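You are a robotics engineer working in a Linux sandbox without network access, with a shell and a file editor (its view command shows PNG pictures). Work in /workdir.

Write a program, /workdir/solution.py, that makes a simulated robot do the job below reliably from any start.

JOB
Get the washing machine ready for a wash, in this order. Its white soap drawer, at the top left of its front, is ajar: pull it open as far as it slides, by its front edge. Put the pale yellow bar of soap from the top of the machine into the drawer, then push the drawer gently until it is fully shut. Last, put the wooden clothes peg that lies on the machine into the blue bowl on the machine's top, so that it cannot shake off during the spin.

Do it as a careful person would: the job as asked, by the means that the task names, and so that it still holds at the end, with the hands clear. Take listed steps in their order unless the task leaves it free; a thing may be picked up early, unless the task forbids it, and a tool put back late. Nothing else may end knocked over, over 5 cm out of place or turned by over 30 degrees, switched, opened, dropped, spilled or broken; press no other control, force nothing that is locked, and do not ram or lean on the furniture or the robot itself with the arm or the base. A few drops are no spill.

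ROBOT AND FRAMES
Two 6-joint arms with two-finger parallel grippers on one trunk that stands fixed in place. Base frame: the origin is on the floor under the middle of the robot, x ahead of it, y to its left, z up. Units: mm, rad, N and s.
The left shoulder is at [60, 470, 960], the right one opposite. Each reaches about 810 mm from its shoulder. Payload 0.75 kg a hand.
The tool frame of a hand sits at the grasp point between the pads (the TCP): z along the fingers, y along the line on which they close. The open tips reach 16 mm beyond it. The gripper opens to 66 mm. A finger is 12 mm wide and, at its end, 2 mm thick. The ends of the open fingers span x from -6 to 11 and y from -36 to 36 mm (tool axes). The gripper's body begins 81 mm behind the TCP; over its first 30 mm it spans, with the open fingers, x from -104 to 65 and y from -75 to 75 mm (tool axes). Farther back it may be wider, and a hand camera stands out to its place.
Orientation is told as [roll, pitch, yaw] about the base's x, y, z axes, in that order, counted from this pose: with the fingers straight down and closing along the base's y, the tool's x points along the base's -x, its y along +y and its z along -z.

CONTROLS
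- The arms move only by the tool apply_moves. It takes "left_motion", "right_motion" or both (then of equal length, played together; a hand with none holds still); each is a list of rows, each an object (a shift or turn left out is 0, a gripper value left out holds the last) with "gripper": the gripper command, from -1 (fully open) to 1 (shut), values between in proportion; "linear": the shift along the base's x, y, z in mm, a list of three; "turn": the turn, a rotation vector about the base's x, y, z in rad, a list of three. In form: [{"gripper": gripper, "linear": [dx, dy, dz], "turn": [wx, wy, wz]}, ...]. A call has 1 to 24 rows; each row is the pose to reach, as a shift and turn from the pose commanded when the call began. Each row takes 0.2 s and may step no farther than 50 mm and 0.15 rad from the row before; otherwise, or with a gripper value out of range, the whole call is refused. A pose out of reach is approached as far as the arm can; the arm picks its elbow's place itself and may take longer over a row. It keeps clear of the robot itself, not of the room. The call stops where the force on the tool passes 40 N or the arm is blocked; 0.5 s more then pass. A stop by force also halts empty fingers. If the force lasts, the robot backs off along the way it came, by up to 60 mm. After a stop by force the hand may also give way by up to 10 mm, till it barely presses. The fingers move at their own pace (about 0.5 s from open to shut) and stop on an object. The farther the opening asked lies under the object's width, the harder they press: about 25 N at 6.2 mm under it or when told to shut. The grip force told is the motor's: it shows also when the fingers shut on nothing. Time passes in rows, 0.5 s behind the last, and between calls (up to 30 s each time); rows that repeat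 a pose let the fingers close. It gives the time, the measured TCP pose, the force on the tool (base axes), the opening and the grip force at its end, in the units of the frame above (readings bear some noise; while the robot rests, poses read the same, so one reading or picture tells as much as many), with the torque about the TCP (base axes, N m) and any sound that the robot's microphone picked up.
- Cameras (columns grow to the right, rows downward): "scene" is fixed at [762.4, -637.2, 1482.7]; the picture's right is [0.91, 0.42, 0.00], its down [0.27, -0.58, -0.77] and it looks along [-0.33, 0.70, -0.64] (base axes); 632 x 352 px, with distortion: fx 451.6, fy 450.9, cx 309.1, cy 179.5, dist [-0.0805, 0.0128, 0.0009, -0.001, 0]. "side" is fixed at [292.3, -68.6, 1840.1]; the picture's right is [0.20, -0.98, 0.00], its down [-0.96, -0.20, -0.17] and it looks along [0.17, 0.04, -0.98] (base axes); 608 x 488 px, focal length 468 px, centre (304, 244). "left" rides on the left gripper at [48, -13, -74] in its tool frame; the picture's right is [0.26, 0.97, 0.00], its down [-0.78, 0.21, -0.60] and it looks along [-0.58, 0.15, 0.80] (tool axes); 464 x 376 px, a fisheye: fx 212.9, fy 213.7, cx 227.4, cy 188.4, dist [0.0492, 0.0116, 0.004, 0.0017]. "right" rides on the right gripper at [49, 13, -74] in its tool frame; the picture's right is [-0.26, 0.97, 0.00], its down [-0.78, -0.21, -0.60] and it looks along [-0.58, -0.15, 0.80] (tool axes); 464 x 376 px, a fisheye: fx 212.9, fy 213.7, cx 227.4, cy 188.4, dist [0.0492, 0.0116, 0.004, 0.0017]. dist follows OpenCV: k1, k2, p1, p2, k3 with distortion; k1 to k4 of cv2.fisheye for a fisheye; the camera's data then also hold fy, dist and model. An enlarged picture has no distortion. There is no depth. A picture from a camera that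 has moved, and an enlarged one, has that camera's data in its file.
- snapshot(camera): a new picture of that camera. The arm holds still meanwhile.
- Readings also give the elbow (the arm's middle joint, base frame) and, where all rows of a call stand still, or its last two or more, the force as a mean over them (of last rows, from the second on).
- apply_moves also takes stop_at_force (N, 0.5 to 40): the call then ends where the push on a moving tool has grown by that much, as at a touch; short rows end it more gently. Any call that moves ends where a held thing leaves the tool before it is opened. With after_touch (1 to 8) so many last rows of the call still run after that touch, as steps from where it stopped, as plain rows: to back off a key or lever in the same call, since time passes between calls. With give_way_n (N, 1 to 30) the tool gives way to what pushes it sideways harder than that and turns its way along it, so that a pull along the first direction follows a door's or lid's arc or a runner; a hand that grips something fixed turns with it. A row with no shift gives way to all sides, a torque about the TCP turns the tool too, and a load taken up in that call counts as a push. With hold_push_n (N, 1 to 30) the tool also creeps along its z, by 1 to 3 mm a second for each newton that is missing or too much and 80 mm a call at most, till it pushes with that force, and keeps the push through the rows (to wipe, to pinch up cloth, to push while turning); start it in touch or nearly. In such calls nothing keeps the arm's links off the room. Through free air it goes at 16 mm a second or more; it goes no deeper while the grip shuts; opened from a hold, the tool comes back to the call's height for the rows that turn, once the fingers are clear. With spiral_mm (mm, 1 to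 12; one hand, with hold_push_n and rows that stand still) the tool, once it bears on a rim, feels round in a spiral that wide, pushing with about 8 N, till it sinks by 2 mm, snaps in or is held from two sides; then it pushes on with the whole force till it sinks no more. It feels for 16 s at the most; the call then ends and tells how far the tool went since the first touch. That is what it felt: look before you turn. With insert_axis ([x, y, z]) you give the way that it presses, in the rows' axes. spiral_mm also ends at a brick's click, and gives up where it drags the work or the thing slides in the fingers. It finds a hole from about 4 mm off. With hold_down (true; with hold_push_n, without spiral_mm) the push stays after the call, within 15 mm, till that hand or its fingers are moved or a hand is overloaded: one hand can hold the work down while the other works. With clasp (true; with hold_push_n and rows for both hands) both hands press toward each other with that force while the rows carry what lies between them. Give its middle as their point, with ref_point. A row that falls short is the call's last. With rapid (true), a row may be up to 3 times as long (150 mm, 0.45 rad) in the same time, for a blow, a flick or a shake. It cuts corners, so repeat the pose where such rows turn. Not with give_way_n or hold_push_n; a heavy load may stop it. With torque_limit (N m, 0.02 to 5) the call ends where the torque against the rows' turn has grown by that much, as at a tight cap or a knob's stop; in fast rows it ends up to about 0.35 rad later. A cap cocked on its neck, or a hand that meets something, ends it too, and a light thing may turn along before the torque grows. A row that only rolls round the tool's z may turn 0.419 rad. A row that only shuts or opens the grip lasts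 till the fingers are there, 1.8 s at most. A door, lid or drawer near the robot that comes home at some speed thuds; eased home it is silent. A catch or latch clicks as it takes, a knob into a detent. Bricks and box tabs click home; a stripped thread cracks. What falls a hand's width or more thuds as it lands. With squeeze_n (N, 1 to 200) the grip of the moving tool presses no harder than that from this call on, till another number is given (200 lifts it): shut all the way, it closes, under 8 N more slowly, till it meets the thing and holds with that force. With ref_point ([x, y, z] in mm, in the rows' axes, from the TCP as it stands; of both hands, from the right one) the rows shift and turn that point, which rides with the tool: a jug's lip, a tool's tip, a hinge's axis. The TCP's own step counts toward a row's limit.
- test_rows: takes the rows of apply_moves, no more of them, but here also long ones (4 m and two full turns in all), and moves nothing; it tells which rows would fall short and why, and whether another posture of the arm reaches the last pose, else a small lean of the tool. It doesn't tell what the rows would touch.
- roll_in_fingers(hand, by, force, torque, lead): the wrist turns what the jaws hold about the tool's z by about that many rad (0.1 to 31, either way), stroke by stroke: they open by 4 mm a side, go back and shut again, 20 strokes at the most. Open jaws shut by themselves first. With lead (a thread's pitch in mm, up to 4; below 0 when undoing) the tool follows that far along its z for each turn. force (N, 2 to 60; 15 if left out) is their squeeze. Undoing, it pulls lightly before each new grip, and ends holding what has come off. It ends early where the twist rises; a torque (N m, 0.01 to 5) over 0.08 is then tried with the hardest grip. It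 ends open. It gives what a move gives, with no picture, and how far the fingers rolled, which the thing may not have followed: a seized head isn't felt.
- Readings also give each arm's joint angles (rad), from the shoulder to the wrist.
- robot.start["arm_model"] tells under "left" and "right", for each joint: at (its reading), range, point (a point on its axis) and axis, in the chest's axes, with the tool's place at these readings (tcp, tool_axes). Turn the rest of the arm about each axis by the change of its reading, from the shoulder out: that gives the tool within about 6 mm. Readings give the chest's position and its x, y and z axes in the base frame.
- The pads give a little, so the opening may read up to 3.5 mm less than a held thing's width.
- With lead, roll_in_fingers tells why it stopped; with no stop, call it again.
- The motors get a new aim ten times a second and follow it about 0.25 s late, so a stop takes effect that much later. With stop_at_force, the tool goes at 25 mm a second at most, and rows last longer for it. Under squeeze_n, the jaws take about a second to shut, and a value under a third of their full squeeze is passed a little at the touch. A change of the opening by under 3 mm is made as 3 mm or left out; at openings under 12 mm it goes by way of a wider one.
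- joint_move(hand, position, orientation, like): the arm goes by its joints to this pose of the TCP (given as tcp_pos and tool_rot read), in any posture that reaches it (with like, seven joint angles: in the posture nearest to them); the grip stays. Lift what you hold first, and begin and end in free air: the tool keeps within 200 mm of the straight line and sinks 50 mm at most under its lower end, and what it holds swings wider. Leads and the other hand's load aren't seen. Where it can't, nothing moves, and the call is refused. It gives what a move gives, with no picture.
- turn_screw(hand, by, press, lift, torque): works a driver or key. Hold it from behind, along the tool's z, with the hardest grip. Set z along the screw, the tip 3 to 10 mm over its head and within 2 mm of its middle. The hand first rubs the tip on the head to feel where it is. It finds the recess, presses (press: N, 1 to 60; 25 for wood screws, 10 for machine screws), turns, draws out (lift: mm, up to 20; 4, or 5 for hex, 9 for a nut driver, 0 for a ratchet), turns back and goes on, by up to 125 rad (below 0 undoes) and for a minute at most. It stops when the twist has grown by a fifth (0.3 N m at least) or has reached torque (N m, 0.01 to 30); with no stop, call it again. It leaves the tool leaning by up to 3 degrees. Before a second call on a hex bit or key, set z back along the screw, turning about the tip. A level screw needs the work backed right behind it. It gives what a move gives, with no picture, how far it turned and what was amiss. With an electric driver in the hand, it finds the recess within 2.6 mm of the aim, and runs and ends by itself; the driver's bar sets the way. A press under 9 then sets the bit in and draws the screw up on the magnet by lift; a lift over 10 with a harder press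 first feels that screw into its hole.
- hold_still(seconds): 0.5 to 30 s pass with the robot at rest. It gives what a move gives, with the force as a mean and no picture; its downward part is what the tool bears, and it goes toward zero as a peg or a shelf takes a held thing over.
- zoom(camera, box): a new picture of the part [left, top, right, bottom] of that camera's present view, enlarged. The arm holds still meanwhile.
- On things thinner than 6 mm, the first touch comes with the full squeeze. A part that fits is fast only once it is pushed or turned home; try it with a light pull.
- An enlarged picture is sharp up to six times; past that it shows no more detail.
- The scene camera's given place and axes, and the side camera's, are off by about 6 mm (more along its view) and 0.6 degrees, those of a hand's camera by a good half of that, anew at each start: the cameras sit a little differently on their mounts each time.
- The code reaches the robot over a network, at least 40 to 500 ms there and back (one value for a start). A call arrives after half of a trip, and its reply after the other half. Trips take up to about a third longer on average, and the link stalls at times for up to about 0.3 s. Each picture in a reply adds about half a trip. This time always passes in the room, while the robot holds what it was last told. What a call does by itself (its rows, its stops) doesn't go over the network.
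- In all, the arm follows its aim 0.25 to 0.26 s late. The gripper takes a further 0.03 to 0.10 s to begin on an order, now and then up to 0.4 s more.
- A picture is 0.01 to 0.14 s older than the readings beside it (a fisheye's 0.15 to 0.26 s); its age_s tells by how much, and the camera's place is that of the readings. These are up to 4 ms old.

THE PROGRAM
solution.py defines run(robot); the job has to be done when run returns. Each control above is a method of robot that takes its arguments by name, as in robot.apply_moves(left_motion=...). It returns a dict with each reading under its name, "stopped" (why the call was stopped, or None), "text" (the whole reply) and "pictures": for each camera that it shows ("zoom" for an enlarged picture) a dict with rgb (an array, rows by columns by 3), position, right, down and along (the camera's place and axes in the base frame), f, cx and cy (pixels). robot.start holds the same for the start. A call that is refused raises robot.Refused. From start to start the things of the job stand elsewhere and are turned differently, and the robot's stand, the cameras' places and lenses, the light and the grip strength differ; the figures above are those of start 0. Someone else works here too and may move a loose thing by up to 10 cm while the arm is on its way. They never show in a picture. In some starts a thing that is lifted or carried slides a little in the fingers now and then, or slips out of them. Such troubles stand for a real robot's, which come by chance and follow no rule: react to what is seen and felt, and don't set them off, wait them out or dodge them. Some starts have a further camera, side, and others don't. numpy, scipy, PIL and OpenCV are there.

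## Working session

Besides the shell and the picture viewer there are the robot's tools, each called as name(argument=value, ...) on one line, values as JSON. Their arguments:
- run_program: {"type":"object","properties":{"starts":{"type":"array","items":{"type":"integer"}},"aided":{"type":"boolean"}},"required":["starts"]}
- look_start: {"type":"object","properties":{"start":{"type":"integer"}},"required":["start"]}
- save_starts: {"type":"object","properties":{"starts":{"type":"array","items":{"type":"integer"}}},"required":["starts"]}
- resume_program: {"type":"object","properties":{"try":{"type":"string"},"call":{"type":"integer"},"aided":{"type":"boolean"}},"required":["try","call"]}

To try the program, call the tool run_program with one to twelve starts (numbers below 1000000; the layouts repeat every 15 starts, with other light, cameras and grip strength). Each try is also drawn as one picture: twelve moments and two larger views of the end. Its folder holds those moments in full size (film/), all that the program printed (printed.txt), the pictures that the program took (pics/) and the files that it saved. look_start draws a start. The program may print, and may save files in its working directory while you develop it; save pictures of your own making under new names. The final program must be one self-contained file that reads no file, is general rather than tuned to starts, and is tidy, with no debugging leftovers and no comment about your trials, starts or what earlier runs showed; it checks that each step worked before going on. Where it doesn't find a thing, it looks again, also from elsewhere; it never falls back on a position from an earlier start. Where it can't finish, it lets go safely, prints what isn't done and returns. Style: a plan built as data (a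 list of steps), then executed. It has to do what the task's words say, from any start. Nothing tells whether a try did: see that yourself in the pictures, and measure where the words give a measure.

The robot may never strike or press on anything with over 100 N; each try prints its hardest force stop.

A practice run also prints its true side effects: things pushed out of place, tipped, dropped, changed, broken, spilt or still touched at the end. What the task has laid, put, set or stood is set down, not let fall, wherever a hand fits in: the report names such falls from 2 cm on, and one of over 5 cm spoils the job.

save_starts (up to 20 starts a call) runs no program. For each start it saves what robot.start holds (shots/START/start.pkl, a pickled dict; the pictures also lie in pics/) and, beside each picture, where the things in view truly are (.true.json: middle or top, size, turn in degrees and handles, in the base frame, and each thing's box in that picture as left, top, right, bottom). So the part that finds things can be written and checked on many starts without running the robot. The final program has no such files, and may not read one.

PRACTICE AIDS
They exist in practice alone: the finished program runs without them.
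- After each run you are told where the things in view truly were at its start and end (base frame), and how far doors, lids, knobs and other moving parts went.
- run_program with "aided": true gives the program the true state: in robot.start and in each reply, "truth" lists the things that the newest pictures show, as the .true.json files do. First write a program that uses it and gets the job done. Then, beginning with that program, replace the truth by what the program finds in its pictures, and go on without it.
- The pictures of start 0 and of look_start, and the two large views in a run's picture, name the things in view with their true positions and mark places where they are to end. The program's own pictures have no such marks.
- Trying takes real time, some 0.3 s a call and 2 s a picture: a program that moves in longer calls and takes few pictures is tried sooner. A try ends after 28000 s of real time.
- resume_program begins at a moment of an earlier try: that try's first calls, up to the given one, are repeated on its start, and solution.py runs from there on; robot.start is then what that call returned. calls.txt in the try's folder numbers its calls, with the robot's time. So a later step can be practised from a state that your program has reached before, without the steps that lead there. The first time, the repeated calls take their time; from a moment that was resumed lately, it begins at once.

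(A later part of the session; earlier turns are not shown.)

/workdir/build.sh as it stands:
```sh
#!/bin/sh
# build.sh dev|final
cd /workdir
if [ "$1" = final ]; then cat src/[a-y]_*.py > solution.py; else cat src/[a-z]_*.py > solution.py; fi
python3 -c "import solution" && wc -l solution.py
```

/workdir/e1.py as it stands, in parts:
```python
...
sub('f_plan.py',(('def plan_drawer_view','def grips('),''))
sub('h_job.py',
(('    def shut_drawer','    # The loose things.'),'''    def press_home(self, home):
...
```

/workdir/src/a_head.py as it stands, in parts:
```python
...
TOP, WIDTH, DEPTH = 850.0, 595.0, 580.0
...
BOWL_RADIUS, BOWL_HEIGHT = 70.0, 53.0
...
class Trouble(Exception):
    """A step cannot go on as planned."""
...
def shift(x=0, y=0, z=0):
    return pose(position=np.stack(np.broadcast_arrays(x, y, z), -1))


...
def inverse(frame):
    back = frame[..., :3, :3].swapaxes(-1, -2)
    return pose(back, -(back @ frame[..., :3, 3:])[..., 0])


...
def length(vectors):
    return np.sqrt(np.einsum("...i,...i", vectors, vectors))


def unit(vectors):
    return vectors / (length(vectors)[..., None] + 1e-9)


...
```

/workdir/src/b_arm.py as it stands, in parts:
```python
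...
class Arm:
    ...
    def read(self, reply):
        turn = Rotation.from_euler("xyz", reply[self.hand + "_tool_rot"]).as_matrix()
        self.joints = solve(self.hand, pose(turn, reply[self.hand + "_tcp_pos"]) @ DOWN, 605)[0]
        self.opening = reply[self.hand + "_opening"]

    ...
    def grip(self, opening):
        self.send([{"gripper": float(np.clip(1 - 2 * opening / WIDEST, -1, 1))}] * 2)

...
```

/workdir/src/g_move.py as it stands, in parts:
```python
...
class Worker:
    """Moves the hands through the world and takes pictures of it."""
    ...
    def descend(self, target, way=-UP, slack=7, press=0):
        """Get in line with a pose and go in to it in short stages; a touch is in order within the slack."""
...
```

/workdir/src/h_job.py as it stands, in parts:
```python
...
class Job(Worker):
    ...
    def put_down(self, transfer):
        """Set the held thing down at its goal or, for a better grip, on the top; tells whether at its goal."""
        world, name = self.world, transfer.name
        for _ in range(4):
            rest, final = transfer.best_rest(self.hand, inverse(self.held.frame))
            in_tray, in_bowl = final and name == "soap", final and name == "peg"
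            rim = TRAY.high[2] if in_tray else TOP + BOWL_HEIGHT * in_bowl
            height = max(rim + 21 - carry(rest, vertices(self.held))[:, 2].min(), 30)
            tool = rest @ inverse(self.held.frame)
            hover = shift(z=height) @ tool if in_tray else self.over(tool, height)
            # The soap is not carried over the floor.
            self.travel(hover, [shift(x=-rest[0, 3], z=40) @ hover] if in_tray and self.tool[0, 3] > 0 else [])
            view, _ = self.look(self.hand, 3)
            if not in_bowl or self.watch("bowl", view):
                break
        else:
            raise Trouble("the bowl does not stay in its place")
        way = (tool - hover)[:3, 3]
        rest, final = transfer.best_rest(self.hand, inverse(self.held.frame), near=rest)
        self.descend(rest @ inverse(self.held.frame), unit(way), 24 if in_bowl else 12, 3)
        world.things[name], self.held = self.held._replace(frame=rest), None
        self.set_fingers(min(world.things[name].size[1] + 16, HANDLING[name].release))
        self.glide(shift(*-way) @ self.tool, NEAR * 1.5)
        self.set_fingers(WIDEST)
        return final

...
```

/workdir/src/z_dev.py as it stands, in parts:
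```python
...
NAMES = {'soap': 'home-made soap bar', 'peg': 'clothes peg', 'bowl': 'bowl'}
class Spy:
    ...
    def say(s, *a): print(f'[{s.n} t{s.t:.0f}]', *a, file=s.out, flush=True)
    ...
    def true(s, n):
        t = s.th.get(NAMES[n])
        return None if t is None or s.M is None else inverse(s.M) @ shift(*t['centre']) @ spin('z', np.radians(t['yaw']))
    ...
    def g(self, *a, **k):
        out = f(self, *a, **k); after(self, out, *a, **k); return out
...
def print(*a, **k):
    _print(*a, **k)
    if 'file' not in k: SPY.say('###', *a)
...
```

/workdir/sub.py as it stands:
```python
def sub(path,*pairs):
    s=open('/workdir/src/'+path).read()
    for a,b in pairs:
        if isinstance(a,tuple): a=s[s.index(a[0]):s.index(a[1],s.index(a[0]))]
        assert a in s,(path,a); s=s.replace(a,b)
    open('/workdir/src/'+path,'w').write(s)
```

```bash
cd /workdir; python3 - <<'E'
from sub import sub
sub('h_job.py',
("""        self.descend(rest @ inverse(self.held.frame), unit(way), 24 if in_bowl else 12, 3)
""","""        slack = np.clip(TOP + BOWL_HEIGHT + 4 - rest[2, 3], 8, 24) if in_bowl else 12
        self.descend(rest @ inverse(self.held.frame), unit(way), slack, 3)
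"""))
E
./build.sh dev
```

```text
1615 solution.py
```

run_program(starts=[46,47,49,51,52,53,54,55,56,58], aided=true)

```text
start 46: the program ran to its end; ended at 260 s after 141 calls; force stops 1, the hardest at 40 N; side effects: none; picture: runs/023_start46/film.png
truly, at the start (base frame, mm): washing machine soap drawer middle [461.0, 44.0, 770.0], slid to 40.0 (shut 0.0, open 200.0); home-made soap bar middle [580.0, 98.0, 867.0], turned -37.0 degrees; clothes peg middle [586.0, 176.0, 855.0], turned 124.0 degrees; bowl middle [649.0, -17.0, 877.0], turned 53.0 degrees; washing machine program dial middle [552.0, -120.0, 776.0], turned to -0.0 degrees (shut 0.0, open 315.0)
truly, at the end (base frame, mm): washing machine soap drawer middle [489.0, 73.0, 770.0], slid to -0.0 (shut 0.0, open 200.0); home-made soap bar middle [479.0, 127.0, 758.0], turned -45.0 degrees; clothes peg middle [652.0, -13.0, 865.0], turned -139.0 degrees; bowl middle [647.0, -18.0, 877.0], turned 57.0 degrees
truly, parts that move: washing machine soap drawer slides from 0 (shut) to 200 (open) mm: 40 at the start, -0 to 200 on the way, -0 at the end; washing machine program dial turns from 0 (shut) to 315 (open) degrees: -0 at the start, -0 to -0 on the way, -0 at the end; washing machine power button slides from 0 (shut) to 2 (open) mm: -0 at the start, -0 to -0 on the way, -0 at the end; iron heat dial turns from 0 (shut) to 270 (open) degrees: 0 at the start, 0 to 0 on the way, 0 at the end; washing machine door turns from 0 (shut) to 130 (open) degrees: 0 at the start, 0 to 0 on the way, 0 at the end; washing machine start button slides from 0 (shut) to 2 (open) mm: -0 at the start, -0 to -0 on the way, -0 at the end
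done: find the machine and the things on it
done: pull the soap drawer fully open
put the soap into the drawer: the soap slipped out of the fingers
done: put the soap into the drawer
done: push the drawer shut
done: put the peg into the bowl

start 47: the program ran to its end; ended at 228 s after 111 calls; force stops 0; side effects: none; picture: runs/023_start47/film.png
truly, at the start (base frame, mm): washing machine soap drawer middle [507.0, 106.0, 770.0], slid to 40.0 (shut 0.0, open 200.0); home-made soap bar middle [597.0, 79.0, 867.0], turned 131.0 degrees; clothes peg middle [597.0, -86.0, 855.0], turned 28.0 degrees; bowl middle [578.0, -241.0, 877.0], turned -16.0 degrees; washing machine program dial middle [456.0, -75.0, 776.0], turned to -0.0 degrees (shut 0.0, open 315.0); washing machine power button middle [464.0, -230.0, 760.0], slid to -0.0 (shut 0.0, open 2.0); washing machine start button middle [464.0, -335.0, 760.0], slid to -0.0 (shut 0.0, open 2.0)
truly, at the end (base frame, mm): washing machine soap drawer middle [547.0, 106.0, 770.0], slid to -0.0 (shut 0.0, open 200.0); home-made soap bar middle [561.0, 150.0, 758.0], turned 90.0 degrees; clothes peg middle [576.0, -240.0, 865.0], turned 23.0 degrees; bowl middle [579.0, -241.0, 877.0], turned -16.0 degrees; clay cup middle [581.0, -540.0, 915.0], turned 43.0 degrees; washing machine start button middle [464.0, -335.0, 760.0], slid to -0.0 (shut 0.0, open 2.0)
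truly, parts that move: washing machine soap drawer slides from 0 (shut) to 200 (open) mm: 40 at the start, -0 to 200 on the way, -0 at the end; washing machine program dial turns from 0 (shut) to 315 (open) degrees: -0 at the start, -0 to -0 on the way, -0 at the end; washing machine power button slides from 0 (shut) to 2 (open) mm: -0 at the start, -0 to -0 on the way, -0 at the end; washing machine start button slides from 0 (shut) to 2 (open) mm: -0 at the start, -0 to -0 on the way, -0 at the end; washing machine door turns from 0 (shut) to 130 (open) degrees: 0 at the start, 0 to 0 on the way, 0 at the end; iron heat dial turns from 0 (shut) to 270 (open) degrees: 0 at the start, 0 to 0 on the way, 0 at the end; kettle switch turns from 0 (shut) to 14 (open) degrees: 0 at the start, 0 to 0 on the way, 0 at the end; kettle lid turns from 0 (shut) to 82 (open) degrees: -0 at the start, -0 to -0 on the way, -0 at the end
done: find the machine and the things on it
done: pull the soap drawer fully open
done: put the soap into the drawer
done: push the drawer shut
done: put the peg into the bowl

start 49: the program ran to its end; ended at 314 s after 180 calls; force stops 0; side effects: none; picture: runs/023_start49/film.png
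truly, at the start (base frame, mm): washing machine soap drawer middle [507.0, 156.0, 770.0], slid to 40.0 (shut 0.0, open 200.0); home-made soap bar middle [645.0, 119.0, 867.0], turned -41.0 degrees; clothes peg middle [521.0, 85.0, 855.0], turned 140.0 degrees; bowl middle [587.0, -114.0, 877.0], turned -146.0 degrees; washing machine program dial middle [456.0, -25.0, 776.0], turned to -0.0 degrees (shut 0.0, open 315.0); washing machine power button middle [464.0, -180.0, 760.0], slid to -0.0 (shut 0.0, open 2.0); washing machine start button middle [464.0, -285.0, 760.0], slid to -0.0 (shut 0.0, open 2.0)
truly, at the end (base frame, mm): washing machine soap drawer middle [547.0, 156.0, 770.0], slid to 0.0 (shut 0.0, open 200.0); home-made soap bar middle [563.0, 201.0, 758.0], turned 91.0 degrees; clothes peg middle [588.0, -115.0, 865.0], turned -145.0 degrees; bowl middle [588.0, -114.0, 877.0], turned -147.0 degrees; clay cup middle [581.0, -490.0, 915.0], turned 43.0 degrees; washing machine start button middle [464.0, -285.0, 760.0], slid to -0.0 (shut 0.0, open 2.0)
truly, parts that move: washing machine soap drawer slides from 0 (shut) to 200 (open) mm: 40 at the start, -0 to 200 on the way, 0 at the end; washing machine program dial turns from 0 (shut) to 315 (open) degrees: -0 at the start, -0 to -0 on the way, -0 at the end; washing machine power button slides from 0 (shut) to 2 (open) mm: -0 at the start, -0 to -0 on the way, -0 at the end; washing machine start button slides from 0 (shut) to 2 (open) mm: -0 at the start, -0 to -0 on the way, -0 at the end; washing machine door turns from 0 (shut) to 130 (open) degrees: 0 at the start, 0 to 0 on the way, 0 at the end; iron heat dial turns from 0 (shut) to 270 (open) degrees: 0 at the start, 0 to 0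 on the way, 0 at the end
done: find the machine and the things on it
done: pull the soap drawer fully open
put the soap into the drawer: the soap slipped out of the fingers
put the soap into the drawer: the soap slipped out of the fingers
put the soap into the drawer: the soap slipped out of the fingers
done: put the soap into the drawer
done: push the drawer shut
done: put the peg into the bowl

start 51: the program ran to its end; ended at 183 s after 95 calls; force stops 0; side effects: none; picture: runs/023_start51/film.png
truly, at the start (base frame, mm): washing machine soap drawer middle [507.0, 106.0, 770.0], slid to 40.0 (shut 0.0, open 200.0); home-made soap bar middle [501.0, 123.0, 867.0], turned -146.0 degrees; clothes peg middle [538.0, 38.0, 855.0], turned 19.0 degrees; bowl middle [591.0, -140.0, 877.0], turned 125.0 degrees; washing machine program dial middle [456.0, -75.0, 776.0], turned to -0.0 degrees (shut 0.0, open 315.0); washing machine power button middle [464.0, -230.0, 760.0], slid to -0.0 (shut 0.0, open 2.0)
truly, at the end (base frame, mm): washing machine soap drawer middle [547.0, 106.0, 770.0], slid to -0.0 (shut 0.0, open 200.0); home-made soap bar middle [562.0, 148.0, 758.0], turned 90.0 degrees; clothes peg middle [591.0, -141.0, 865.0], turned 32.0 degrees; bowl middle [593.0, -139.0, 877.0], turned 126.0 degrees; clay cup middle [581.0, -540.0, 915.0], turned 43.0 degrees; washing machine start button middle [464.0, -335.0, 760.0], slid to -0.0 (shut 0.0, open 2.0)
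truly, parts that move: washing machine soap drawer slides from 0 (shut) to 200 (open) mm: 40 at the start, -0 to 200 on the way, -0 at the end; washing machine program dial turns from 0 (shut) to 315 (open) degrees: -0 at the start, -0 to -0 on the way, -0 at the end; washing machine power button slides from 0 (shut) to 2 (open) mm: -0 at the start, -0 to -0 on the way, -0 at the end; washing machine start button slides from 0 (shut) to 2 (open) mm: -0 at the start, -0 to -0 on the way, -0 at the end; iron heat dial turns from 0 (shut) to 270 (open) degrees: 0 at the start, 0 to 0 on the way, 0 at the end; washing machine door turns from 0 (shut) to 130 (open) degrees: 0 at the start, 0 to 0 on the way, 0 at the end
done: find the machine and the things on it
done: pull the soap drawer fully open
done: put the soap into the drawer
done: push the drawer shut
done: put the peg into the bowl

start 52: the program ran to its end; ended at 205 s after 109 calls; force stops 0; side effects: none; picture: runs/023_start52/film.png
truly, at the start (base frame, mm): washing machine soap drawer middle [507.0, 56.0, 770.0], slid to 40.0 (shut 0.0, open 200.0); home-made soap bar middle [684.0, 93.0, 867.0], turned -44.0 degrees; clothes peg middle [509.0, -70.0, 855.0], turned -140.0 degrees; bowl middle [626.0, -281.0, 877.0], turned 118.0 degrees; washing machine program dial middle [456.0, -125.0, 776.0], turned to -0.0 degrees (shut 0.0, open 315.0)
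truly, at the end (base frame, mm): washing machine soap drawer middle [547.0, 56.0, 770.0], slid to -0.0 (shut 0.0, open 200.0); home-made soap bar middle [562.0, 97.0, 758.0], turned -90.0 degrees; clothes peg middle [635.0, -278.0, 865.0], turned -162.0 degrees; bowl middle [627.0, -281.0, 877.0], turned 119.0 degrees; washing machine start button middle [464.0, -385.0, 760.0], slid to -0.0 (shut 0.0, open 2.0); washing machine power button middle [464.0, -280.0, 760.0], slid to -0.0 (shut 0.0, open 2.0)
truly, parts that move: washing machine soap drawer slides from 0 (shut) to 200 (open) mm: 40 at the start, -0 to 200 on the way, -0 at the end; washing machine program dial turns from 0 (shut) to 315 (open) degrees: -0 at the start, -0 to -0 on the way, -0 at the end; washing machine start button slides from 0 (shut) to 2 (open) mm: -0 at the start, -0 to -0 on the way, -0 at the end; washing machine power button slides from 0 (shut) to 2 (open) mm: -0 at the start, -0 to -0 on the way, -0 at the end; washing machine door turns from 0 (shut) to 130 (open) degrees: 0 at the start, 0 to 0 on the way, 0 at the end; iron heat dial turns from 0 (shut) to 270 (open) degrees: 0 at the start, 0 to 0 on the way, 0 at the end; kettle switch turns from 0 (shut) to 14 (open) degrees: 0 at the start, 0 to 0 on the way, 0 at the end; kettle lid turns from 0 (shut) to 82 (open) degrees: -0 at the start, -0 to -0 on the way, -0 at the end
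done: find the machine and the things on it
done: pull the soap drawer fully open
done: put the soap into the drawer
done: push the drawer shut
done: put the peg into the bowl

start 53: the program ran to its end; ended at 220 s after 98 calls; force stops 0; side effects: none; picture: runs/023_start53/film.png
truly, at the start (base frame, mm): washing machine soap drawer middle [507.0, 56.0, 770.0], slid to 40.0 (shut 0.0, open 200.0); home-made soap bar middle [498.0, 20.0, 867.0], turned -148.0 degrees; clothes peg middle [518.0, -147.0, 855.0], turned 179.0 degrees; bowl middle [715.0, -141.0, 877.0], turned 43.0 degrees; washing machine program dial middle [456.0, -125.0, 776.0], turned to -0.0 degrees (shut 0.0, open 315.0); washing machine power button middle [464.0, -280.0, 760.0], slid to -0.0 (shut 0.0, open 2.0); washing machine start button middle [464.0, -385.0, 760.0], slid to -0.0 (shut 0.0, open 2.0)
truly, at the end (base frame, mm): washing machine soap drawer middle [547.0, 56.0, 770.0], slid to 0.0 (shut 0.0, open 200.0); home-made soap bar middle [577.0, 97.0, 758.0], turned -89.0 degrees; clothes peg middle [721.0, -139.0, 865.0], turned -153.0 degrees; bowl middle [714.0, -142.0, 877.0], turned 44.0 degrees; washing machine start button middle [464.0, -385.0, 760.0], slid to -0.0 (shut 0.0, open 2.0)
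truly, parts that move: washing machine soap drawer slides from 0 (shut) to 200 (open) mm: 40 at the start, 0 to 200 on the way, 0 at the end; washing machine program dial turns from 0 (shut) to 315 (open) degrees: -0 at the start, -0 to -0 on the way, -0 at the end; washing machine power button slides from 0 (shut) to 2 (open) mm: -0 at the start, -0 to -0 on the way, -0 at the end; washing machine start button slides from 0 (shut) to 2 (open) mm: -0 at the start, -0 to -0 on the way, -0 at the end; washing machine door turns from 0 (shut) to 130 (open) degrees: 0 at the start, 0 to 0 on the way, 0 at the end; iron heat dial turns from 0 (shut) to 270 (open) degrees: 0 at the start, 0 to 0 on the way, 0 at the end
done: find the machine and the things on it
done: pull the soap drawer fully open
done: put the soap into the drawer
done: push the drawer shut
done: put the peg into the bowl

start 54: the program ran to its end; ended at 233 s after 101 calls; force stops 2, the hardest at 40 N; side effects: none; picture: runs/023_start54/film.png
truly, at the start (base frame, mm): washing machine soap drawer middle [507.0, 6.0, 770.0], slid to 40.0 (shut 0.0, open 200.0); home-made soap bar middle [535.0, -112.0, 867.0], turned -6.0 degrees; clothes peg middle [611.0, -220.0, 855.0], turned -130.0 degrees; bowl middle [594.0, -392.0, 877.0], turned -174.0 degrees; washing machine program dial middle [456.0, -175.0, 776.0], turned to -0.0 degrees (shut 0.0, open 315.0); washing machine power button middle [464.0, -330.0, 760.0], slid to -0.0 (shut 0.0, open 2.0); washing machine start button middle [464.0, -435.0, 760.0], slid to -0.0 (shut 0.0, open 2.0)
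truly, at the end (base frame, mm): washing machine soap drawer middle [547.0, 6.0, 770.0], slid to 0.0 (shut 0.0, open 200.0); home-made soap bar middle [561.0, 52.0, 758.0], turned 91.0 degrees; clothes peg middle [597.0, -392.0, 865.0], turned -173.0 degrees; bowl middle [594.0, -392.0, 877.0], turned -174.0 degrees; washing machine power button middle [464.0, -330.0, 760.0], slid to -0.0 (shut 0.0, open 2.0)
truly, parts that move: washing machine soap drawer slides from 0 (shut) to 200 (open) mm: 40 at the start, 0 to 200 on the way, 0 at the end; washing machine program dial turns from 0 (shut) to 315 (open) degrees: -0 at the start, -0 to -0 on the way, -0 at the end; washing machine power button slides from 0 (shut) to 2 (open) mm: -0 at the start, -0 to -0 on the way, -0 at the end; washing machine start button slides from 0 (shut) to 2 (open) mm: -0 at the start, -0 to -0 on the way, -0 at the end; washing machine door turns from 0 (shut) to 130 (open) degrees: 0 at the start, 0 to 0 on the way, 0 at the end; iron heat dial turns from 0 (shut) to 270 (open) degrees: 0 at the start, 0 to 0 on the way, 0 at the end; kettle switch turns from 0 (shut) to 14 (open) degrees: 0 at the start, 0 to 0 on the way, 0 at the end; kettle lid turns from 0 (shut) to 82 (open) degrees: -0 at the start, -0 to -0 on the way, -0 at the end
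done: find the machine and the things on it
done: pull the soap drawer fully open
done: put the soap into the drawer
done: push the drawer shut
done: put the peg into the bowl

start 55: the program ran to its end; ended at 261 s after 116 calls; force stops 0; side effects: none; picture: runs/023_start55/film.png
truly, at the start (base frame, mm): washing machine soap drawer middle [507.0, 56.0, 770.0], slid to 40.0 (shut 0.0, open 200.0); home-made soap bar middle [591.0, -102.0, 867.0], turned 23.0 degrees; clothes peg middle [477.0, -119.0, 855.0], turned 96.0 degrees; bowl middle [586.0, -340.0, 877.0], turned -158.0 degrees; washing machine program dial middle [456.0, -125.0, 776.0], turned to -0.0 degrees (shut 0.0, open 315.0); washing machine start button middle [464.0, -385.0, 760.0], slid to -0.0 (shut 0.0, open 2.0)
truly, at the end (base frame, mm): washing machine soap drawer middle [547.0, 56.0, 770.0], slid to 0.0 (shut 0.0, open 200.0); home-made soap bar middle [559.0, 97.0, 758.0], turned 91.0 degrees; clothes peg middle [583.0, -341.0, 865.0], turned 14.0 degrees; bowl middle [586.0, -340.0, 877.0], turned -158.0 degrees; washing machine start button middle [464.0, -385.0, 760.0], slid to -0.0 (shut 0.0, open 2.0); washing machine power button middle [464.0, -280.0, 760.0], slid to -0.0 (shut 0.0, open 2.0)
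truly, parts that move: washing machine soap drawer slides from 0 (shut) to 200 (open) mm: 40 at the start, 0 to 200 on the way, 0 at the end; washing machine program dial turns from 0 (shut) to 315 (open) degrees: -0 at the start, -0 to -0 on the way, -0 at the end; washing machine start button slides from 0 (shut) to 2 (open) mm: -0 at the start, -0 to -0 on the way, -0 at the end; washing machine power button slides from 0 (shut) to 2 (open) mm: -0 at the start, -0 to -0 on the way, -0 at the end; iron heat dial turns from 0 (shut) to 270 (open) degrees: 0 at the start, 0 to 0 on the way, 0 at the end; washing machine door turns from 0 (shut) to 130 (open) degrees: 0 at the start, 0 to 0 on the way, 0 at the end; kettle switch turns from 0 (shut) to 14 (open) degrees: 0 at the start, 0 to 0 on the way, 0 at the end; kettle lid turns from 0 (shut) to 82 (open) degrees: -0 at the start, -0 to -0 on the way, -0 at the end
done: find the machine and the things on it
done: pull the soap drawer fully open
done: put the soap into the drawer
done: push the drawer shut
done: put the peg into the bowl

start 56: the program ran to its end; ended at 214 s after 111 calls; force stops 0; side effects: none; picture: runs/023_start56/film.png
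truly, at the start (base frame, mm): washing machine soap drawer middle [557.0, 56.0, 770.0], slid to 40.0 (shut 0.0, open 200.0); home-made soap bar middle [592.0, -58.0, 867.0], turned -54.0 degrees; clothes peg middle [632.0, -167.0, 855.0], turned -176.0 degrees; bowl middle [685.0, -366.0, 877.0], turned -109.0 degrees; washing machine program dial middle [506.0, -125.0, 776.0], turned to -0.0 degrees (shut 0.0, open 315.0)
truly, at the end (base frame, mm): washing machine soap drawer middle [597.0, 56.0, 770.0], slid to -0.0 (shut 0.0, open 200.0); home-made soap bar middle [609.0, 95.0, 758.0], turned 91.0 degrees; clothes peg middle [686.0, -366.0, 865.0], turned -171.0 degrees; bowl middle [686.0, -366.0, 877.0], turned -109.0 degrees
truly, parts that move: washing machine soap drawer slides from 0 (shut) to 200 (open) mm: 40 at the start, 0 to 200 on the way, -0 at the end; washing machine program dial turns from 0 (shut) to 315 (open) degrees: -0 at the start, -0 to -0 on the way, -0 at the end; washing machine power button slides from 0 (shut) to 2 (open) mm: -0 at the start, -0 to -0 on the way, -0 at the end; washing machine door turns from 0 (shut) to 130 (open) degrees: 0 at the start, 0 to 0 on the way, 0 at the end; iron heat dial turns from 0 (shut) to 270 (open) degrees: 0 at the start, 0 to 0 on the way, 0 at the end; washing machine start button slides from 0 (shut) to 2 (open) mm: -0 at the start, -0 to -0 on the way, -0 at the end; kettle switch turns from 0 (shut) to 14 (open) degrees: 0 at the start, 0 to 0 on the way, 0 at the end; kettle lid turns from 0 (shut) to 82 (open) degrees: -0 at the start, -0 to -0 on the way, -0 at the end
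done: find the machine and the things on it
done: pull the soap drawer fully open
done: put the soap into the drawer
done: push the drawer shut
done: put the peg into the bowl

start 58: the program ran to its end; ended at 199 s after 111 calls; force stops 0; side effects: none; picture: runs/023_start58/film.png
truly, at the start (base frame, mm): washing machine soap drawer middle [507.0, 106.0, 770.0], slid to 40.0 (shut 0.0, open 200.0); home-made soap bar middle [540.0, -18.0, 867.0], turned 51.0 degrees; clothes peg middle [558.0, -162.0, 855.0], turned 57.0 degrees; bowl middle [723.0, -240.0, 877.0], turned -176.0 degrees; washing machine program dial middle [456.0, -75.0, 776.0], turned to -0.0 degrees (shut 0.0, open 315.0); washing machine power button middle [464.0, -230.0, 760.0], slid to -0.0 (shut 0.0, open 2.0); washing machine start button middle [464.0, -335.0, 760.0], slid to -0.0 (shut 0.0, open 2.0)
truly, at the end (base frame, mm): washing machine soap drawer middle [547.0, 106.0, 770.0], slid to -0.0 (shut 0.0, open 200.0); home-made soap bar middle [578.0, 149.0, 758.0], turned 91.0 degrees; clothes peg middle [716.0, -242.0, 865.0], turned 14.0 degrees; bowl middle [722.0, -240.0, 877.0], turned -176.0 degrees; clay cup middle [581.0, -540.0, 915.0], turned 43.0 degrees; washing machine start button middle [464.0, -335.0, 760.0], slid to -0.0 (shut 0.0, open 2.0)
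truly, parts that move: washing machine soap drawer slides from 0 (shut) to 200 (open) mm: 40 at the start, -0 to 200 on the way, -0 at the end; washing machine program dial turns from 0 (shut) to 315 (open) degrees: -0 at the start, -0 to -0 on the way, -0 at the end; washing machine power button slides from 0 (shut) to 2 (open) mm: -0 at the start, -0 to -0 on the way, -0 at the end; washing machine start button slides from 0 (shut) to 2 (open) mm: -0 at the start, -0 to -0 on the way, -0 at the end; washing machine door turns from 0 (shut) to 130 (open) degrees: 0 at the start, 0 to 0 on the way, 0 at the end; iron heat dial turns from 0 (shut) to 270 (open) degrees: 0 at the start, 0 to 0 on the way, 0 at the end; kettle switch turns from 0 (shut) to 14 (open) degrees: 0 at the start, 0 to 0 on the way, 0 at the end; kettle lid turns from 0 (shut) to 82 (open) degrees: -0 at the start, -0 to -0 on the way, -0 at the end
done: find the machine and the things on it
done: pull the soap drawer fully open
put the soap into the drawer: the soap slipped out of the fingers
done: put the soap into the drawer
done: push the drawer shut
done: put the peg into the bowl
```

```bash
cd /workdir; for s in 46 49 58; do echo == $s; grep -n -B7 -A3 'slipped' runs/023_start$s/dev.txt | grep -Ev 'look (scene|side)' | sed 's/  */ /g; s/\[ /[/g' | cut -c1-170; done; grep -h STOP runs/023_start{46,54}/dev.txt | cut -c1-200
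```

```text
== 46
47-[41 t82] glide l [121.7 -107. 876.2] miss [1.4 0.3 -1.1] F [-16.7 12.5 1.4]
48-[42 t83] grip 0 -> 49.3
49-[43 t85] glide l [119.7 -108.9 907.8] miss [-0.2 -1. 2.9] F [0.3 0.5 -11.2]
50-[44 t85] look left 38/38 sl 0/0 ch [0.5 -0.1 0.3] [0. 0.1 -0.1] d 200.0/200.0
51-[44 t85] held y0.01 l0.24 r0.02 [9.5 0.4 -4.9] err [-5.4 1.7 -0.5] -1 tilt 3
52-[44 t85] REST True [-92. -68.3 759. ] tilt 6 y-1.56 l0.14 r0.02
53-[45 t88] STOP stopped in row 6 (left hand): the held thing left the tool; the commanded pose is now the measured one [] {}
54:[45 t88] ### put the soap into the drawer: the soap slipped out of the fingers
55-[46 t89] glide l [48.2 -91.6 907.6] miss [0. 0. 0.1] T F [-1.3 2.3 0.3]
56-[47 t90] grip 16.0 -> 16.0
57-[48 t91] glide l [47.9 -91.2 930. ] miss [0.2 -0.3 5.3] F [-0.2 0.2 -8.6]
== 49
36-[31 t59] glide l [157.2 -128.8 901.1] miss [0.2 -0.7 1.6] F [-24.2 10.7 -1.5]
37-[32 t59] look left 33/34 sl 0/0 ch [0.1 -0.3 -0.4] [-0.1 -0. 0.1] d 200.0/200.0
38-[32 t59] spot soap 1 (array([175.6, -144.8, 863.7]), (70.0, 50.0, 35.0), 'err [-3.4 3.7 -3.3] -1 tilt 0')
39-[33 t61] glide l [164.2 -134.5 886.8] miss [0.3 0.9 -0.9] F [-21.6 11.3 1.1]
40-[34 t63] glide l [171.1 -140.7 873.2] miss [0. -0.3 0.9] F [-25.3 12.8 -0.2]
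41-[35 t64] grip 0 -> 49.2
42-[36 t67] STOP stopped in row 5 (left hand): the held thing left the tool; the commanded pose is now the measured one [] {}
43:[36 t67] ### put the soap into the drawer: the soap slipped out of the fingers
44-[37 t68] glide l [161.9 -137.5 900.5] miss [-0.1 -0. 0. ] T F [12.8 -7.1 2.1]
45-[38 t69] grip 16.0 -> 15.8
46-[39 t71] glide l [161.2 -136.9 930. ] miss [0.4 -1. 3. ] F [14. -7.8 -3.5]
--
58-[48 t81] look left 40/42 sl 0/0 ch [-0.1 -0.3 -0.9] [-0.1 0.1 0.1] d 199.9/200.0
59-[48 t81] spot soap 1 (array([167.1, -141. , 863.9]), (70.0, 50.0, 35.0), 'err [-2.9 3.5 -3.1] -1 tilt 0')
60-[49 t82] glide l [149.2 -124.3 900.4] miss [0.4 0.6 1. ] F [2.4 -1. 4.6]
61-[50 t84] glide l [156.1 -130.8 886.5] miss [-0.6 0.4 -1.9] F [-8.5 5. 2.5]
62-[51 t86] glide l [162.6 -136.9 873.4] miss [0.5 -0.3 0.7] F [-22.6 11.2 1.4]
63-[52 t87] grip 0 -> 49.2
64-[53 t89] STOP stopped in row 5 (left hand): the held thing left the tool; the commanded pose is now the measured one [] {}
65:[53 t89] ### put the soap into the drawer: the soap slipped out of the fingers
66-[54 t90] glide l [162.9 -137.3 903.2] miss [0.4 1.2 0. ] T F [11.9 -5.7 2. ]
67-[55 t92] grip 16.0 -> 15.8
68-[56 t93] glide l [162.1 -138. 930. ] miss [1.1 -0.8 6. ] F [0.3 0.1 -9.3]
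--
105-[83 t137] look left 90/106 sl 29/37 ch [0.2 -0.1 -0.8] [-0.1 0.1 -0.1] d 200.0/200.0
106-[83 t137] spot soap 1 (array([70. , -76.8, 867.5]), (70.0, 50.0, 35.0), 'err [-4. -0.3 0.5] 0 tilt 0')
107-[84 t139] glide l [66.4 -76.8 903.7] miss [-0.4 1.5 -2.9] F [-20. 13. -2.6]
108-[85 t140] glide l [66.4 -76.8 890.8] miss [0.1 -0.3 3.9] F [6.9 -4.4 5.2]
109-[86 t142] glide l [66.4 -76.8 875. ] miss [-0.7 0.5 -2.1] F [4.8 -3.8 5.7]
110-[87 t143] grip 0 -> 49.2
111-[88 t145] STOP stopped in row 5 (left hand): the held thing left the tool; the commanded pose is now the measured one [] {}
112:[88 t145] ### put the soap into the drawer: the soap slipped out of the fingers
113-[89 t147] glide l [61.8 -73.2 908.5] miss [0.2 -0. 0.2] T F [10.4 -4.3 3.2]
114-[90 t148] grip 16.0 -> 15.8
115-[91 t149] glide l [61.3 -73.5 930. ] miss [0.8 -0.7 3.5] F [2. -0.4 -7.6]
== 58
42-[36 t66] glide r [60. -252.3 874.5] miss [0.5 0.3 -0.6] F [-15.5 -14.3 2.3]
43-[37 t67] grip 0 -> 49.5
44-[38 t69] glide r [59.2 -251.7 904.9] miss [0.8 0.5 4.5] F [1.5 0.5 -11. ]
45-[39 t69] look right 50/50 sl 0/0 ch [-0.5 0.4 0.7] [0.1 0. 0.2] d 200.0/200.0
46-[39 t69] held y-0.01 l0.72 r-0.01 [-9.9 -0.8 -4.8] err [-3.6 -2.7 -2.5] 2 tilt 1
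47-[39 t69] REST False [45. -135. 867.5] tilt 0 y0.77 l0.72 r-0.01
48-[40 t72] STOP stopped in row 12 (right hand): the held thing left the tool; the commanded pose is now the measured one [] {}
49:[40 t72] ### put the soap into the drawer: the soap slipped out of the fingers
50-[41 t74] glide r [26.6 -155.7 909.7] miss [-0.5 -0.9 0.1] T F [7. 9.8 2.4]
51-[42 t75] grip 16.0 -> 15.8
52-[43 t77] glide r [26.9 -155.5 930. ] miss [0. 0.1 4.8] F [-1.3 -1.7 -9. ]
[26 t53] STOP stopped in row 4 (right hand): the force on the tool passed its limit at 40 N (the readings are from after the stop); the commanded pose is now the measured one [] {}
[45 t88] STOP stopped in row 6 (left hand): the held thing left the tool; the commanded pose is now the measured one [] {}
[44 t108] STOP stopped in row 12 (right hand): the force on the tool passed its limit at 40 N (the readings are from after the stop); the commanded pose is now the measured one [] {}
[45 t109] STOP stopped in row 4 (right hand): the force on the tool passed its limit at 40 N (the readings are from after the stop); the commanded pose is now the measured one [] {}
```

```bash
cd /workdir; python3 - <<'E'
import glob,re
tot=0;picks={'soap':0,'peg':0}
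for f in sorted(glob.glob('runs/*/dev.txt')):
    L=open(f).read().split('\n'); tot+=1; g=None; calls=0
    for i,l in enumerate(L):
        m=re.match(r'\[(\d+) t(\d+)\] grip 0 -> ([\d.]+)',l)
        if m and (8<float(m[3])<14 or float(m[3])>33): g=(int(m[1]),int(m[2]),float(m[3])); picks['soap' if g[2]>30 else 'peg']+=1
        if 'left the tool' in l:
            m=re.match(r'\[(\d+) t(\d+)\].*row (\d+)',l); nxt=[x for x in L[i:i+4] if 'glide' in x]
            print(f.split('/')[1],'w',g and g[2],'calls',g and int(m[1])-g[0],'dt',g and int(m[2])-g[1],'row',m[3],re.sub(' +',' ',nxt[0])[:50] if nxt else '')
print(tot,picks)
E
```

```text
014_start0 w 11.2 calls 3 dt 5 row 5 [122 t244] glide r [ 44. -271.7 945.3] miss [-0.3 
014_start3 w 50.5 calls 1 dt 2 row 5 [97 t193] glide l [ 38.9 -74.4 930. ] miss [ -1.2 
017_start9 w 49.4 calls 3 dt 8 row 22 
019_start0 w 49.5 calls 1 dt 2 row 5 [38 t77] glide l [115.1 -60.1 904.3] miss [-0.3 -0
019_start11 w 49.5 calls 3 dt 8 row 15 
021_start1 w 49.3 calls 3 dt 6 row 9 [44 t104] glide l [105.1 -78. 912.5] miss [ 0.1 0.
023_start46 w 49.3 calls 3 dt 5 row 6 [46 t89] glide l [ 48.2 -91.6 907.6] miss [0. 0. 0
023_start49 w 49.2 calls 1 dt 3 row 5 [37 t68] glide l [ 161.9 -137.5 900.5] miss [-0.1 
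023_start49 w 49.2 calls 1 dt 2 row 5 [54 t90] glide l [ 162.9 -137.3 903.2] miss [0.4 1
023_start49 w 49.2 calls 1 dt 2 row 5 [89 t147] glide l [ 61.8 -73.2 908.5] miss [ 0.2 -
023_start58 w 49.5 calls 3 dt 5 row 12 [41 t74] glide r [ 26.6 -155.7 909.7] miss [-0.5 -
46 {'soap': 87, 'peg': 52}
```

```bash
cd /workdir; for r in 017_start9 019_start11; do grep -n -B6 -A22 'left the tool' runs/$r/dev.txt | sed 's/  */ /g; s/\[ /[/g' | cut -c1-150; echo; done; ls runs/023_start46; cat runs/023_start46/calls.txt | sed -n '40,48p' | cut -c1-200
```

```text
41-[36 t83] glide r [66.6 -233.9 876.4] miss [1.2 0.6 1.4] F [2.8 1.7 6. ]
42-[37 t85] grip 0 -> 49.4
43-[38 t87] glide r [65.8 -233.7 904.8] miss [0.6 -0.3 1.4] F [-2.6 -3.1 -10.8]
44-[39 t87] look right 56/57 sl 32/33 ch [-0.2 -0.2 -0.1] [0. 0. 0.2] d 200.0/200.0
45-[39 t87] held y0.00 l-0.14 r-0.05 [-9. -0.4 -9. ] err [-5.7 -1.1 -1.6] -1 tilt 8
46-[39 t87] REST True [-110. -68.3 756.1] tilt 0 y-1.57 l-0.14 r-0.05
47:[40 t93] STOP stopped in row 22 (right hand): the held thing left the tool; the commanded pose is now the measured one [] {}
48-[40 t93] ### put the soap into the drawer: the soap slipped out of the fingers
49-[41 t95] grip 66.0 -> 66.0
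50-[42 t95] look scene 41/52 sl 11/12 ch [0.2 0.1 -0.1] [0. -0. -0.] d 199.9/200.0
51-[43 t95] look right 105/123 sl 1/5 ch [-0.8 -1.2 0.9] [-0.1 0.1 -0.3] d 199.9/200.0
52-[44 t95] look left 40/64 sl 25/42 ch [0.4 1.4 -2. ] [0.5 0.2 0.3] d 199.9/200.0
53-[45 t95] look side 54/61 sl 18/22 ch [0. 0. 0.1] [0. -0. -0.] d 199.9/200.0
54-[45 t95] spot soap 4 (array([50.6, -202.9, 864.6]), (70.0, 50.0, 35.0), 'err [-4.4 -0.4 -2.4] -0 tilt 0')
55-[45 t95] PICK soap right cost 2.4 turn 180 y0.00 l-0.15 r0.18 [-9. 0. -3.8]
56-[47 t110] travel right [39.5 -215.7 944. ] y-1.15 l-0.15 r0.18 miss [1.6 2.3 3.5] span 570
57-[48 t110] look right 94/115 sl 11/12 ch [-2.3 0.1 -1.7] [0.6 0.4 -0. ] d 199.9/200.0
58-[48 t110] spot soap 1 (array([51.9, -201.6, 867.4]), (70.0, 50.0, 35.0), 'err [-3.1 0.9 0.4] -0 tilt 0')
59-[49 t113] glide r [44.5 -206.9 911.7] miss [-0. -1.6 1.7] F [-20.4 -16.3 -2.4]
60-[50 t113] look right 98/124 sl 1/8 ch [-0.3 -0.5 -0.3] [0.3 -0.2 -0. ] d 199.9/200.0
61-[50 t113] spot soap 1 (array([51.9, -201.5, 866.8]), (70.0, 50.0, 35.0), 'err [-3.1 1. -0.2] -0 tilt 0')
62-[51 t116] glide r [46.3 -203.2 894. ] miss [1.5 -0.2 2.6] F [-5.9 -5.7 3.6]
63-[52 t118] glide r [48. -199.8 878.1] miss [-1.8 -0.9 -2.3] F [-20.6 -17.1 -1.1]
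64-[53 t119] grip 0 -> 49.2
65-[54 t121] glide r [50.7 -197.5 910.9] miss [0.4 -0.4 3.5] F [-2.2 -2.3 -10.2]
66-[55 t121] look right 66/86 sl 1/6 ch [0.2 -0. 0.1] [0.1 -0.2 -0. ] d 199.9/200.0
67-[55 t121] held y0.00 l-0.15 r0.03 [-9.8 0.3 -4.4] err [-2.8 0.6 -1.5] 0 tilt 9
68-[55 t121] REST True [-110. -68.3 756.1] tilt 0 y-1.57 l-0.15 r0.03
69-[56 t126] STOP stopped in row 15 (right hand): the force on the tool passed its limit at 40 N (the readings are from after the stop); the commanded

42-[36 t81] glide l [58.2 -211.8 873.8] miss [-1.2 -0.4 0.5] F [-20. 21.8 1.4]
43-[37 t82] grip 0 -> 49.5
44-[38 t84] glide l [59.6 -211.7 903.8] miss [0. 0.3 3.5] F [-0.1 0.2 -9.4]
45-[39 t84] look left 16/16 sl 0/0 ch [0.4 0.1 -0.1] [-0.1 -0. 0.1] d 200.0/199.9
46-[39 t84] held y0.01 l1.09 r0.07 [-8.5 0.9 -0.9] err [-4.7 -1.1 -10.2] -2 tilt 4
47-[39 t84] REST False [45. -45. 867.5] tilt 0 y-1.56 l1.09 r0.07
48:[40 t90] STOP stopped in row 15 (left hand): the held thing left the tool; the commanded pose is now the measured one [] {}
49-[40 t90] ### put the soap into the drawer: the soap slipped out of the fingers
50-[41 t91] grip 66.0 -> 65.5
51-[42 t91] look scene 29/33 sl 8/8 ch [-0. 0. 0.] [0. 0. 0.] d 200.0/199.9
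52-[43 t91] look right 77/96 sl 36/38 ch [2.3 2.4 2.6] [0.4 0.5 -0.1] d 199.9/199.9
53-[44 t91] look left 20/23 sl 0/0 ch [-1.3 -0.1 -0.5] [0.3 0.1 -0.5] d 199.9/199.9
54-[45 t91] look side 50/59 sl 17/18 ch [0.1 -0. 0.1] [0. -0. -0.] d 199.7/199.9
55-[45 t91] spot soap 4 (array([65.7, -158.2, 864.7]), (70.0, 50.0, 35.0), 'err [-2.3 1.3 -2.3] 0 tilt 0')
56-[45 t91] PICK soap left cost 4.0 turn 180 y0.00 l0.75 r0.00 [0. 0. -5.2]
57-[46 t101] travel left [28.1 -116.8 924.9] y-0.83 l0.75 r0.00 miss [-0.1 -0.5 5.2] span 527
58-[47 t101] look left 63/63 sl 0/0 ch [0.3 -0.7 1.7] [-0.3 -0. 0.5] d 199.7/199.9
59-[47 t101] spot soap 1 (array([64.4, -157.4, 863.6]), (70.0, 50.0, 35.0), 'err [-3.6 2.1 -3.4] -0 tilt 0')
60-[48 t104] glide l [43.4 -133.9 897.5] miss [0.9 -0.5 -0.2] F [-18.8 15.1 0. ]
61-[49 t104] look left 33/33 sl 0/0 ch [-0. -0. -0.4] [0.1 0. 0. ] d 199.7/199.9
62-[49 t104] spot soap 1 (array([64.4, -157.5, 863.7]), (70.0, 50.0, 35.0), 'err [-3.6 2. -3.3] -0 tilt 0')
63-[50 t107] glide l [51. -142.4 885.5] miss [-1.3 0. 0.5] F [-18.3 16.3 0.4]
64-[51 t109] glide l [58.9 -151.3 872.7] miss [-0.6 -0.7 -0.5] F [-20.9 17.2 0.4]
65-[52 t110] grip 0 -> 49.5
66-[53 t112] glide l [59.4 -151.7 903.3] miss [0.8 1.1 2.9] F [-0.6 2.1 -9.3]
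67-[54 t112] look left 11/15 sl 0/0 ch [-0.4 -0.2 -0.1] [0.1 -0. -0.1] d 199.7/199.9
68-[54 t112] held y0.01 l0.73 r-0.01 [-0.5 0.1 -4.1] err [-3.4 1.4 -4.6] -0 tilt 0
69-[54 t112] REST False [45. -45. 867.5] tilt 0 y-0.39 l0.73 r-0.01
70-[55 t117] travel left [37.3 -41.6 907.7] y-0.39 l0.73 r-0.01 miss [0.9 -0.3 1.8] span 492

calls.txt
dev.txt
film
film.png
log.pkl
pics
printed.txt
solution.py
40 80.7 s apply_moves
41 82.1 s apply_moves
42 83.2 s apply_moves
43 84.8 s apply_moves
44 84.9 s snapshot
45 87.5 s apply_moves
46 88.6 s apply_moves
47 89.8 s apply_moves
48 91.2 s apply_moves
```

```bash
cd /workdir; cat >> src/z_dev.py <<'E'


INJECT = 'tray'
if INJECT:
    _tr = Worker.travel; _done = []
    def _travel_drop(j, target, via=()):
        hit = j.held and not _done and ((INJECT == 'tray' and len(via)) or (INJECT == 'peg' and j.held.name == 'peg' and length((target @ j.held.frame)[:2, 3] - j.world.things['bowl'].frame[:2, 3]) < 110))
        if not hit: return _tr(j, target, via)
        _done.append(1); rng = np.random.default_rng(int(abs(j.arms['left'].joints).sum() * 1e6))
        share = rng.uniform(0.15, 1)
        if INJECT == 'tray':
            spot = shift(*share * (target - via[0])[:3, 3]) @ via[0]; _tr(j, spot, via)
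        else: _tr(j, shift(*rng.uniform(-35, 35, 2), 5) @ target)
        SPY.say('INJECT', share, (j.tool @ j.held.frame)[:3, 3])
        j.arms[j.hand].grip(66); name, j.held = j.held.name, None; j.arms[j.hand].grip(0)
        SPY.say('   landed', SPY.true(name)[:3, 3], SPY.th[NAMES[name]])
        raise Trouble('injected drop')
    Worker.travel = _travel_drop
E
./build.sh dev
```

```text
1633 solution.py
```

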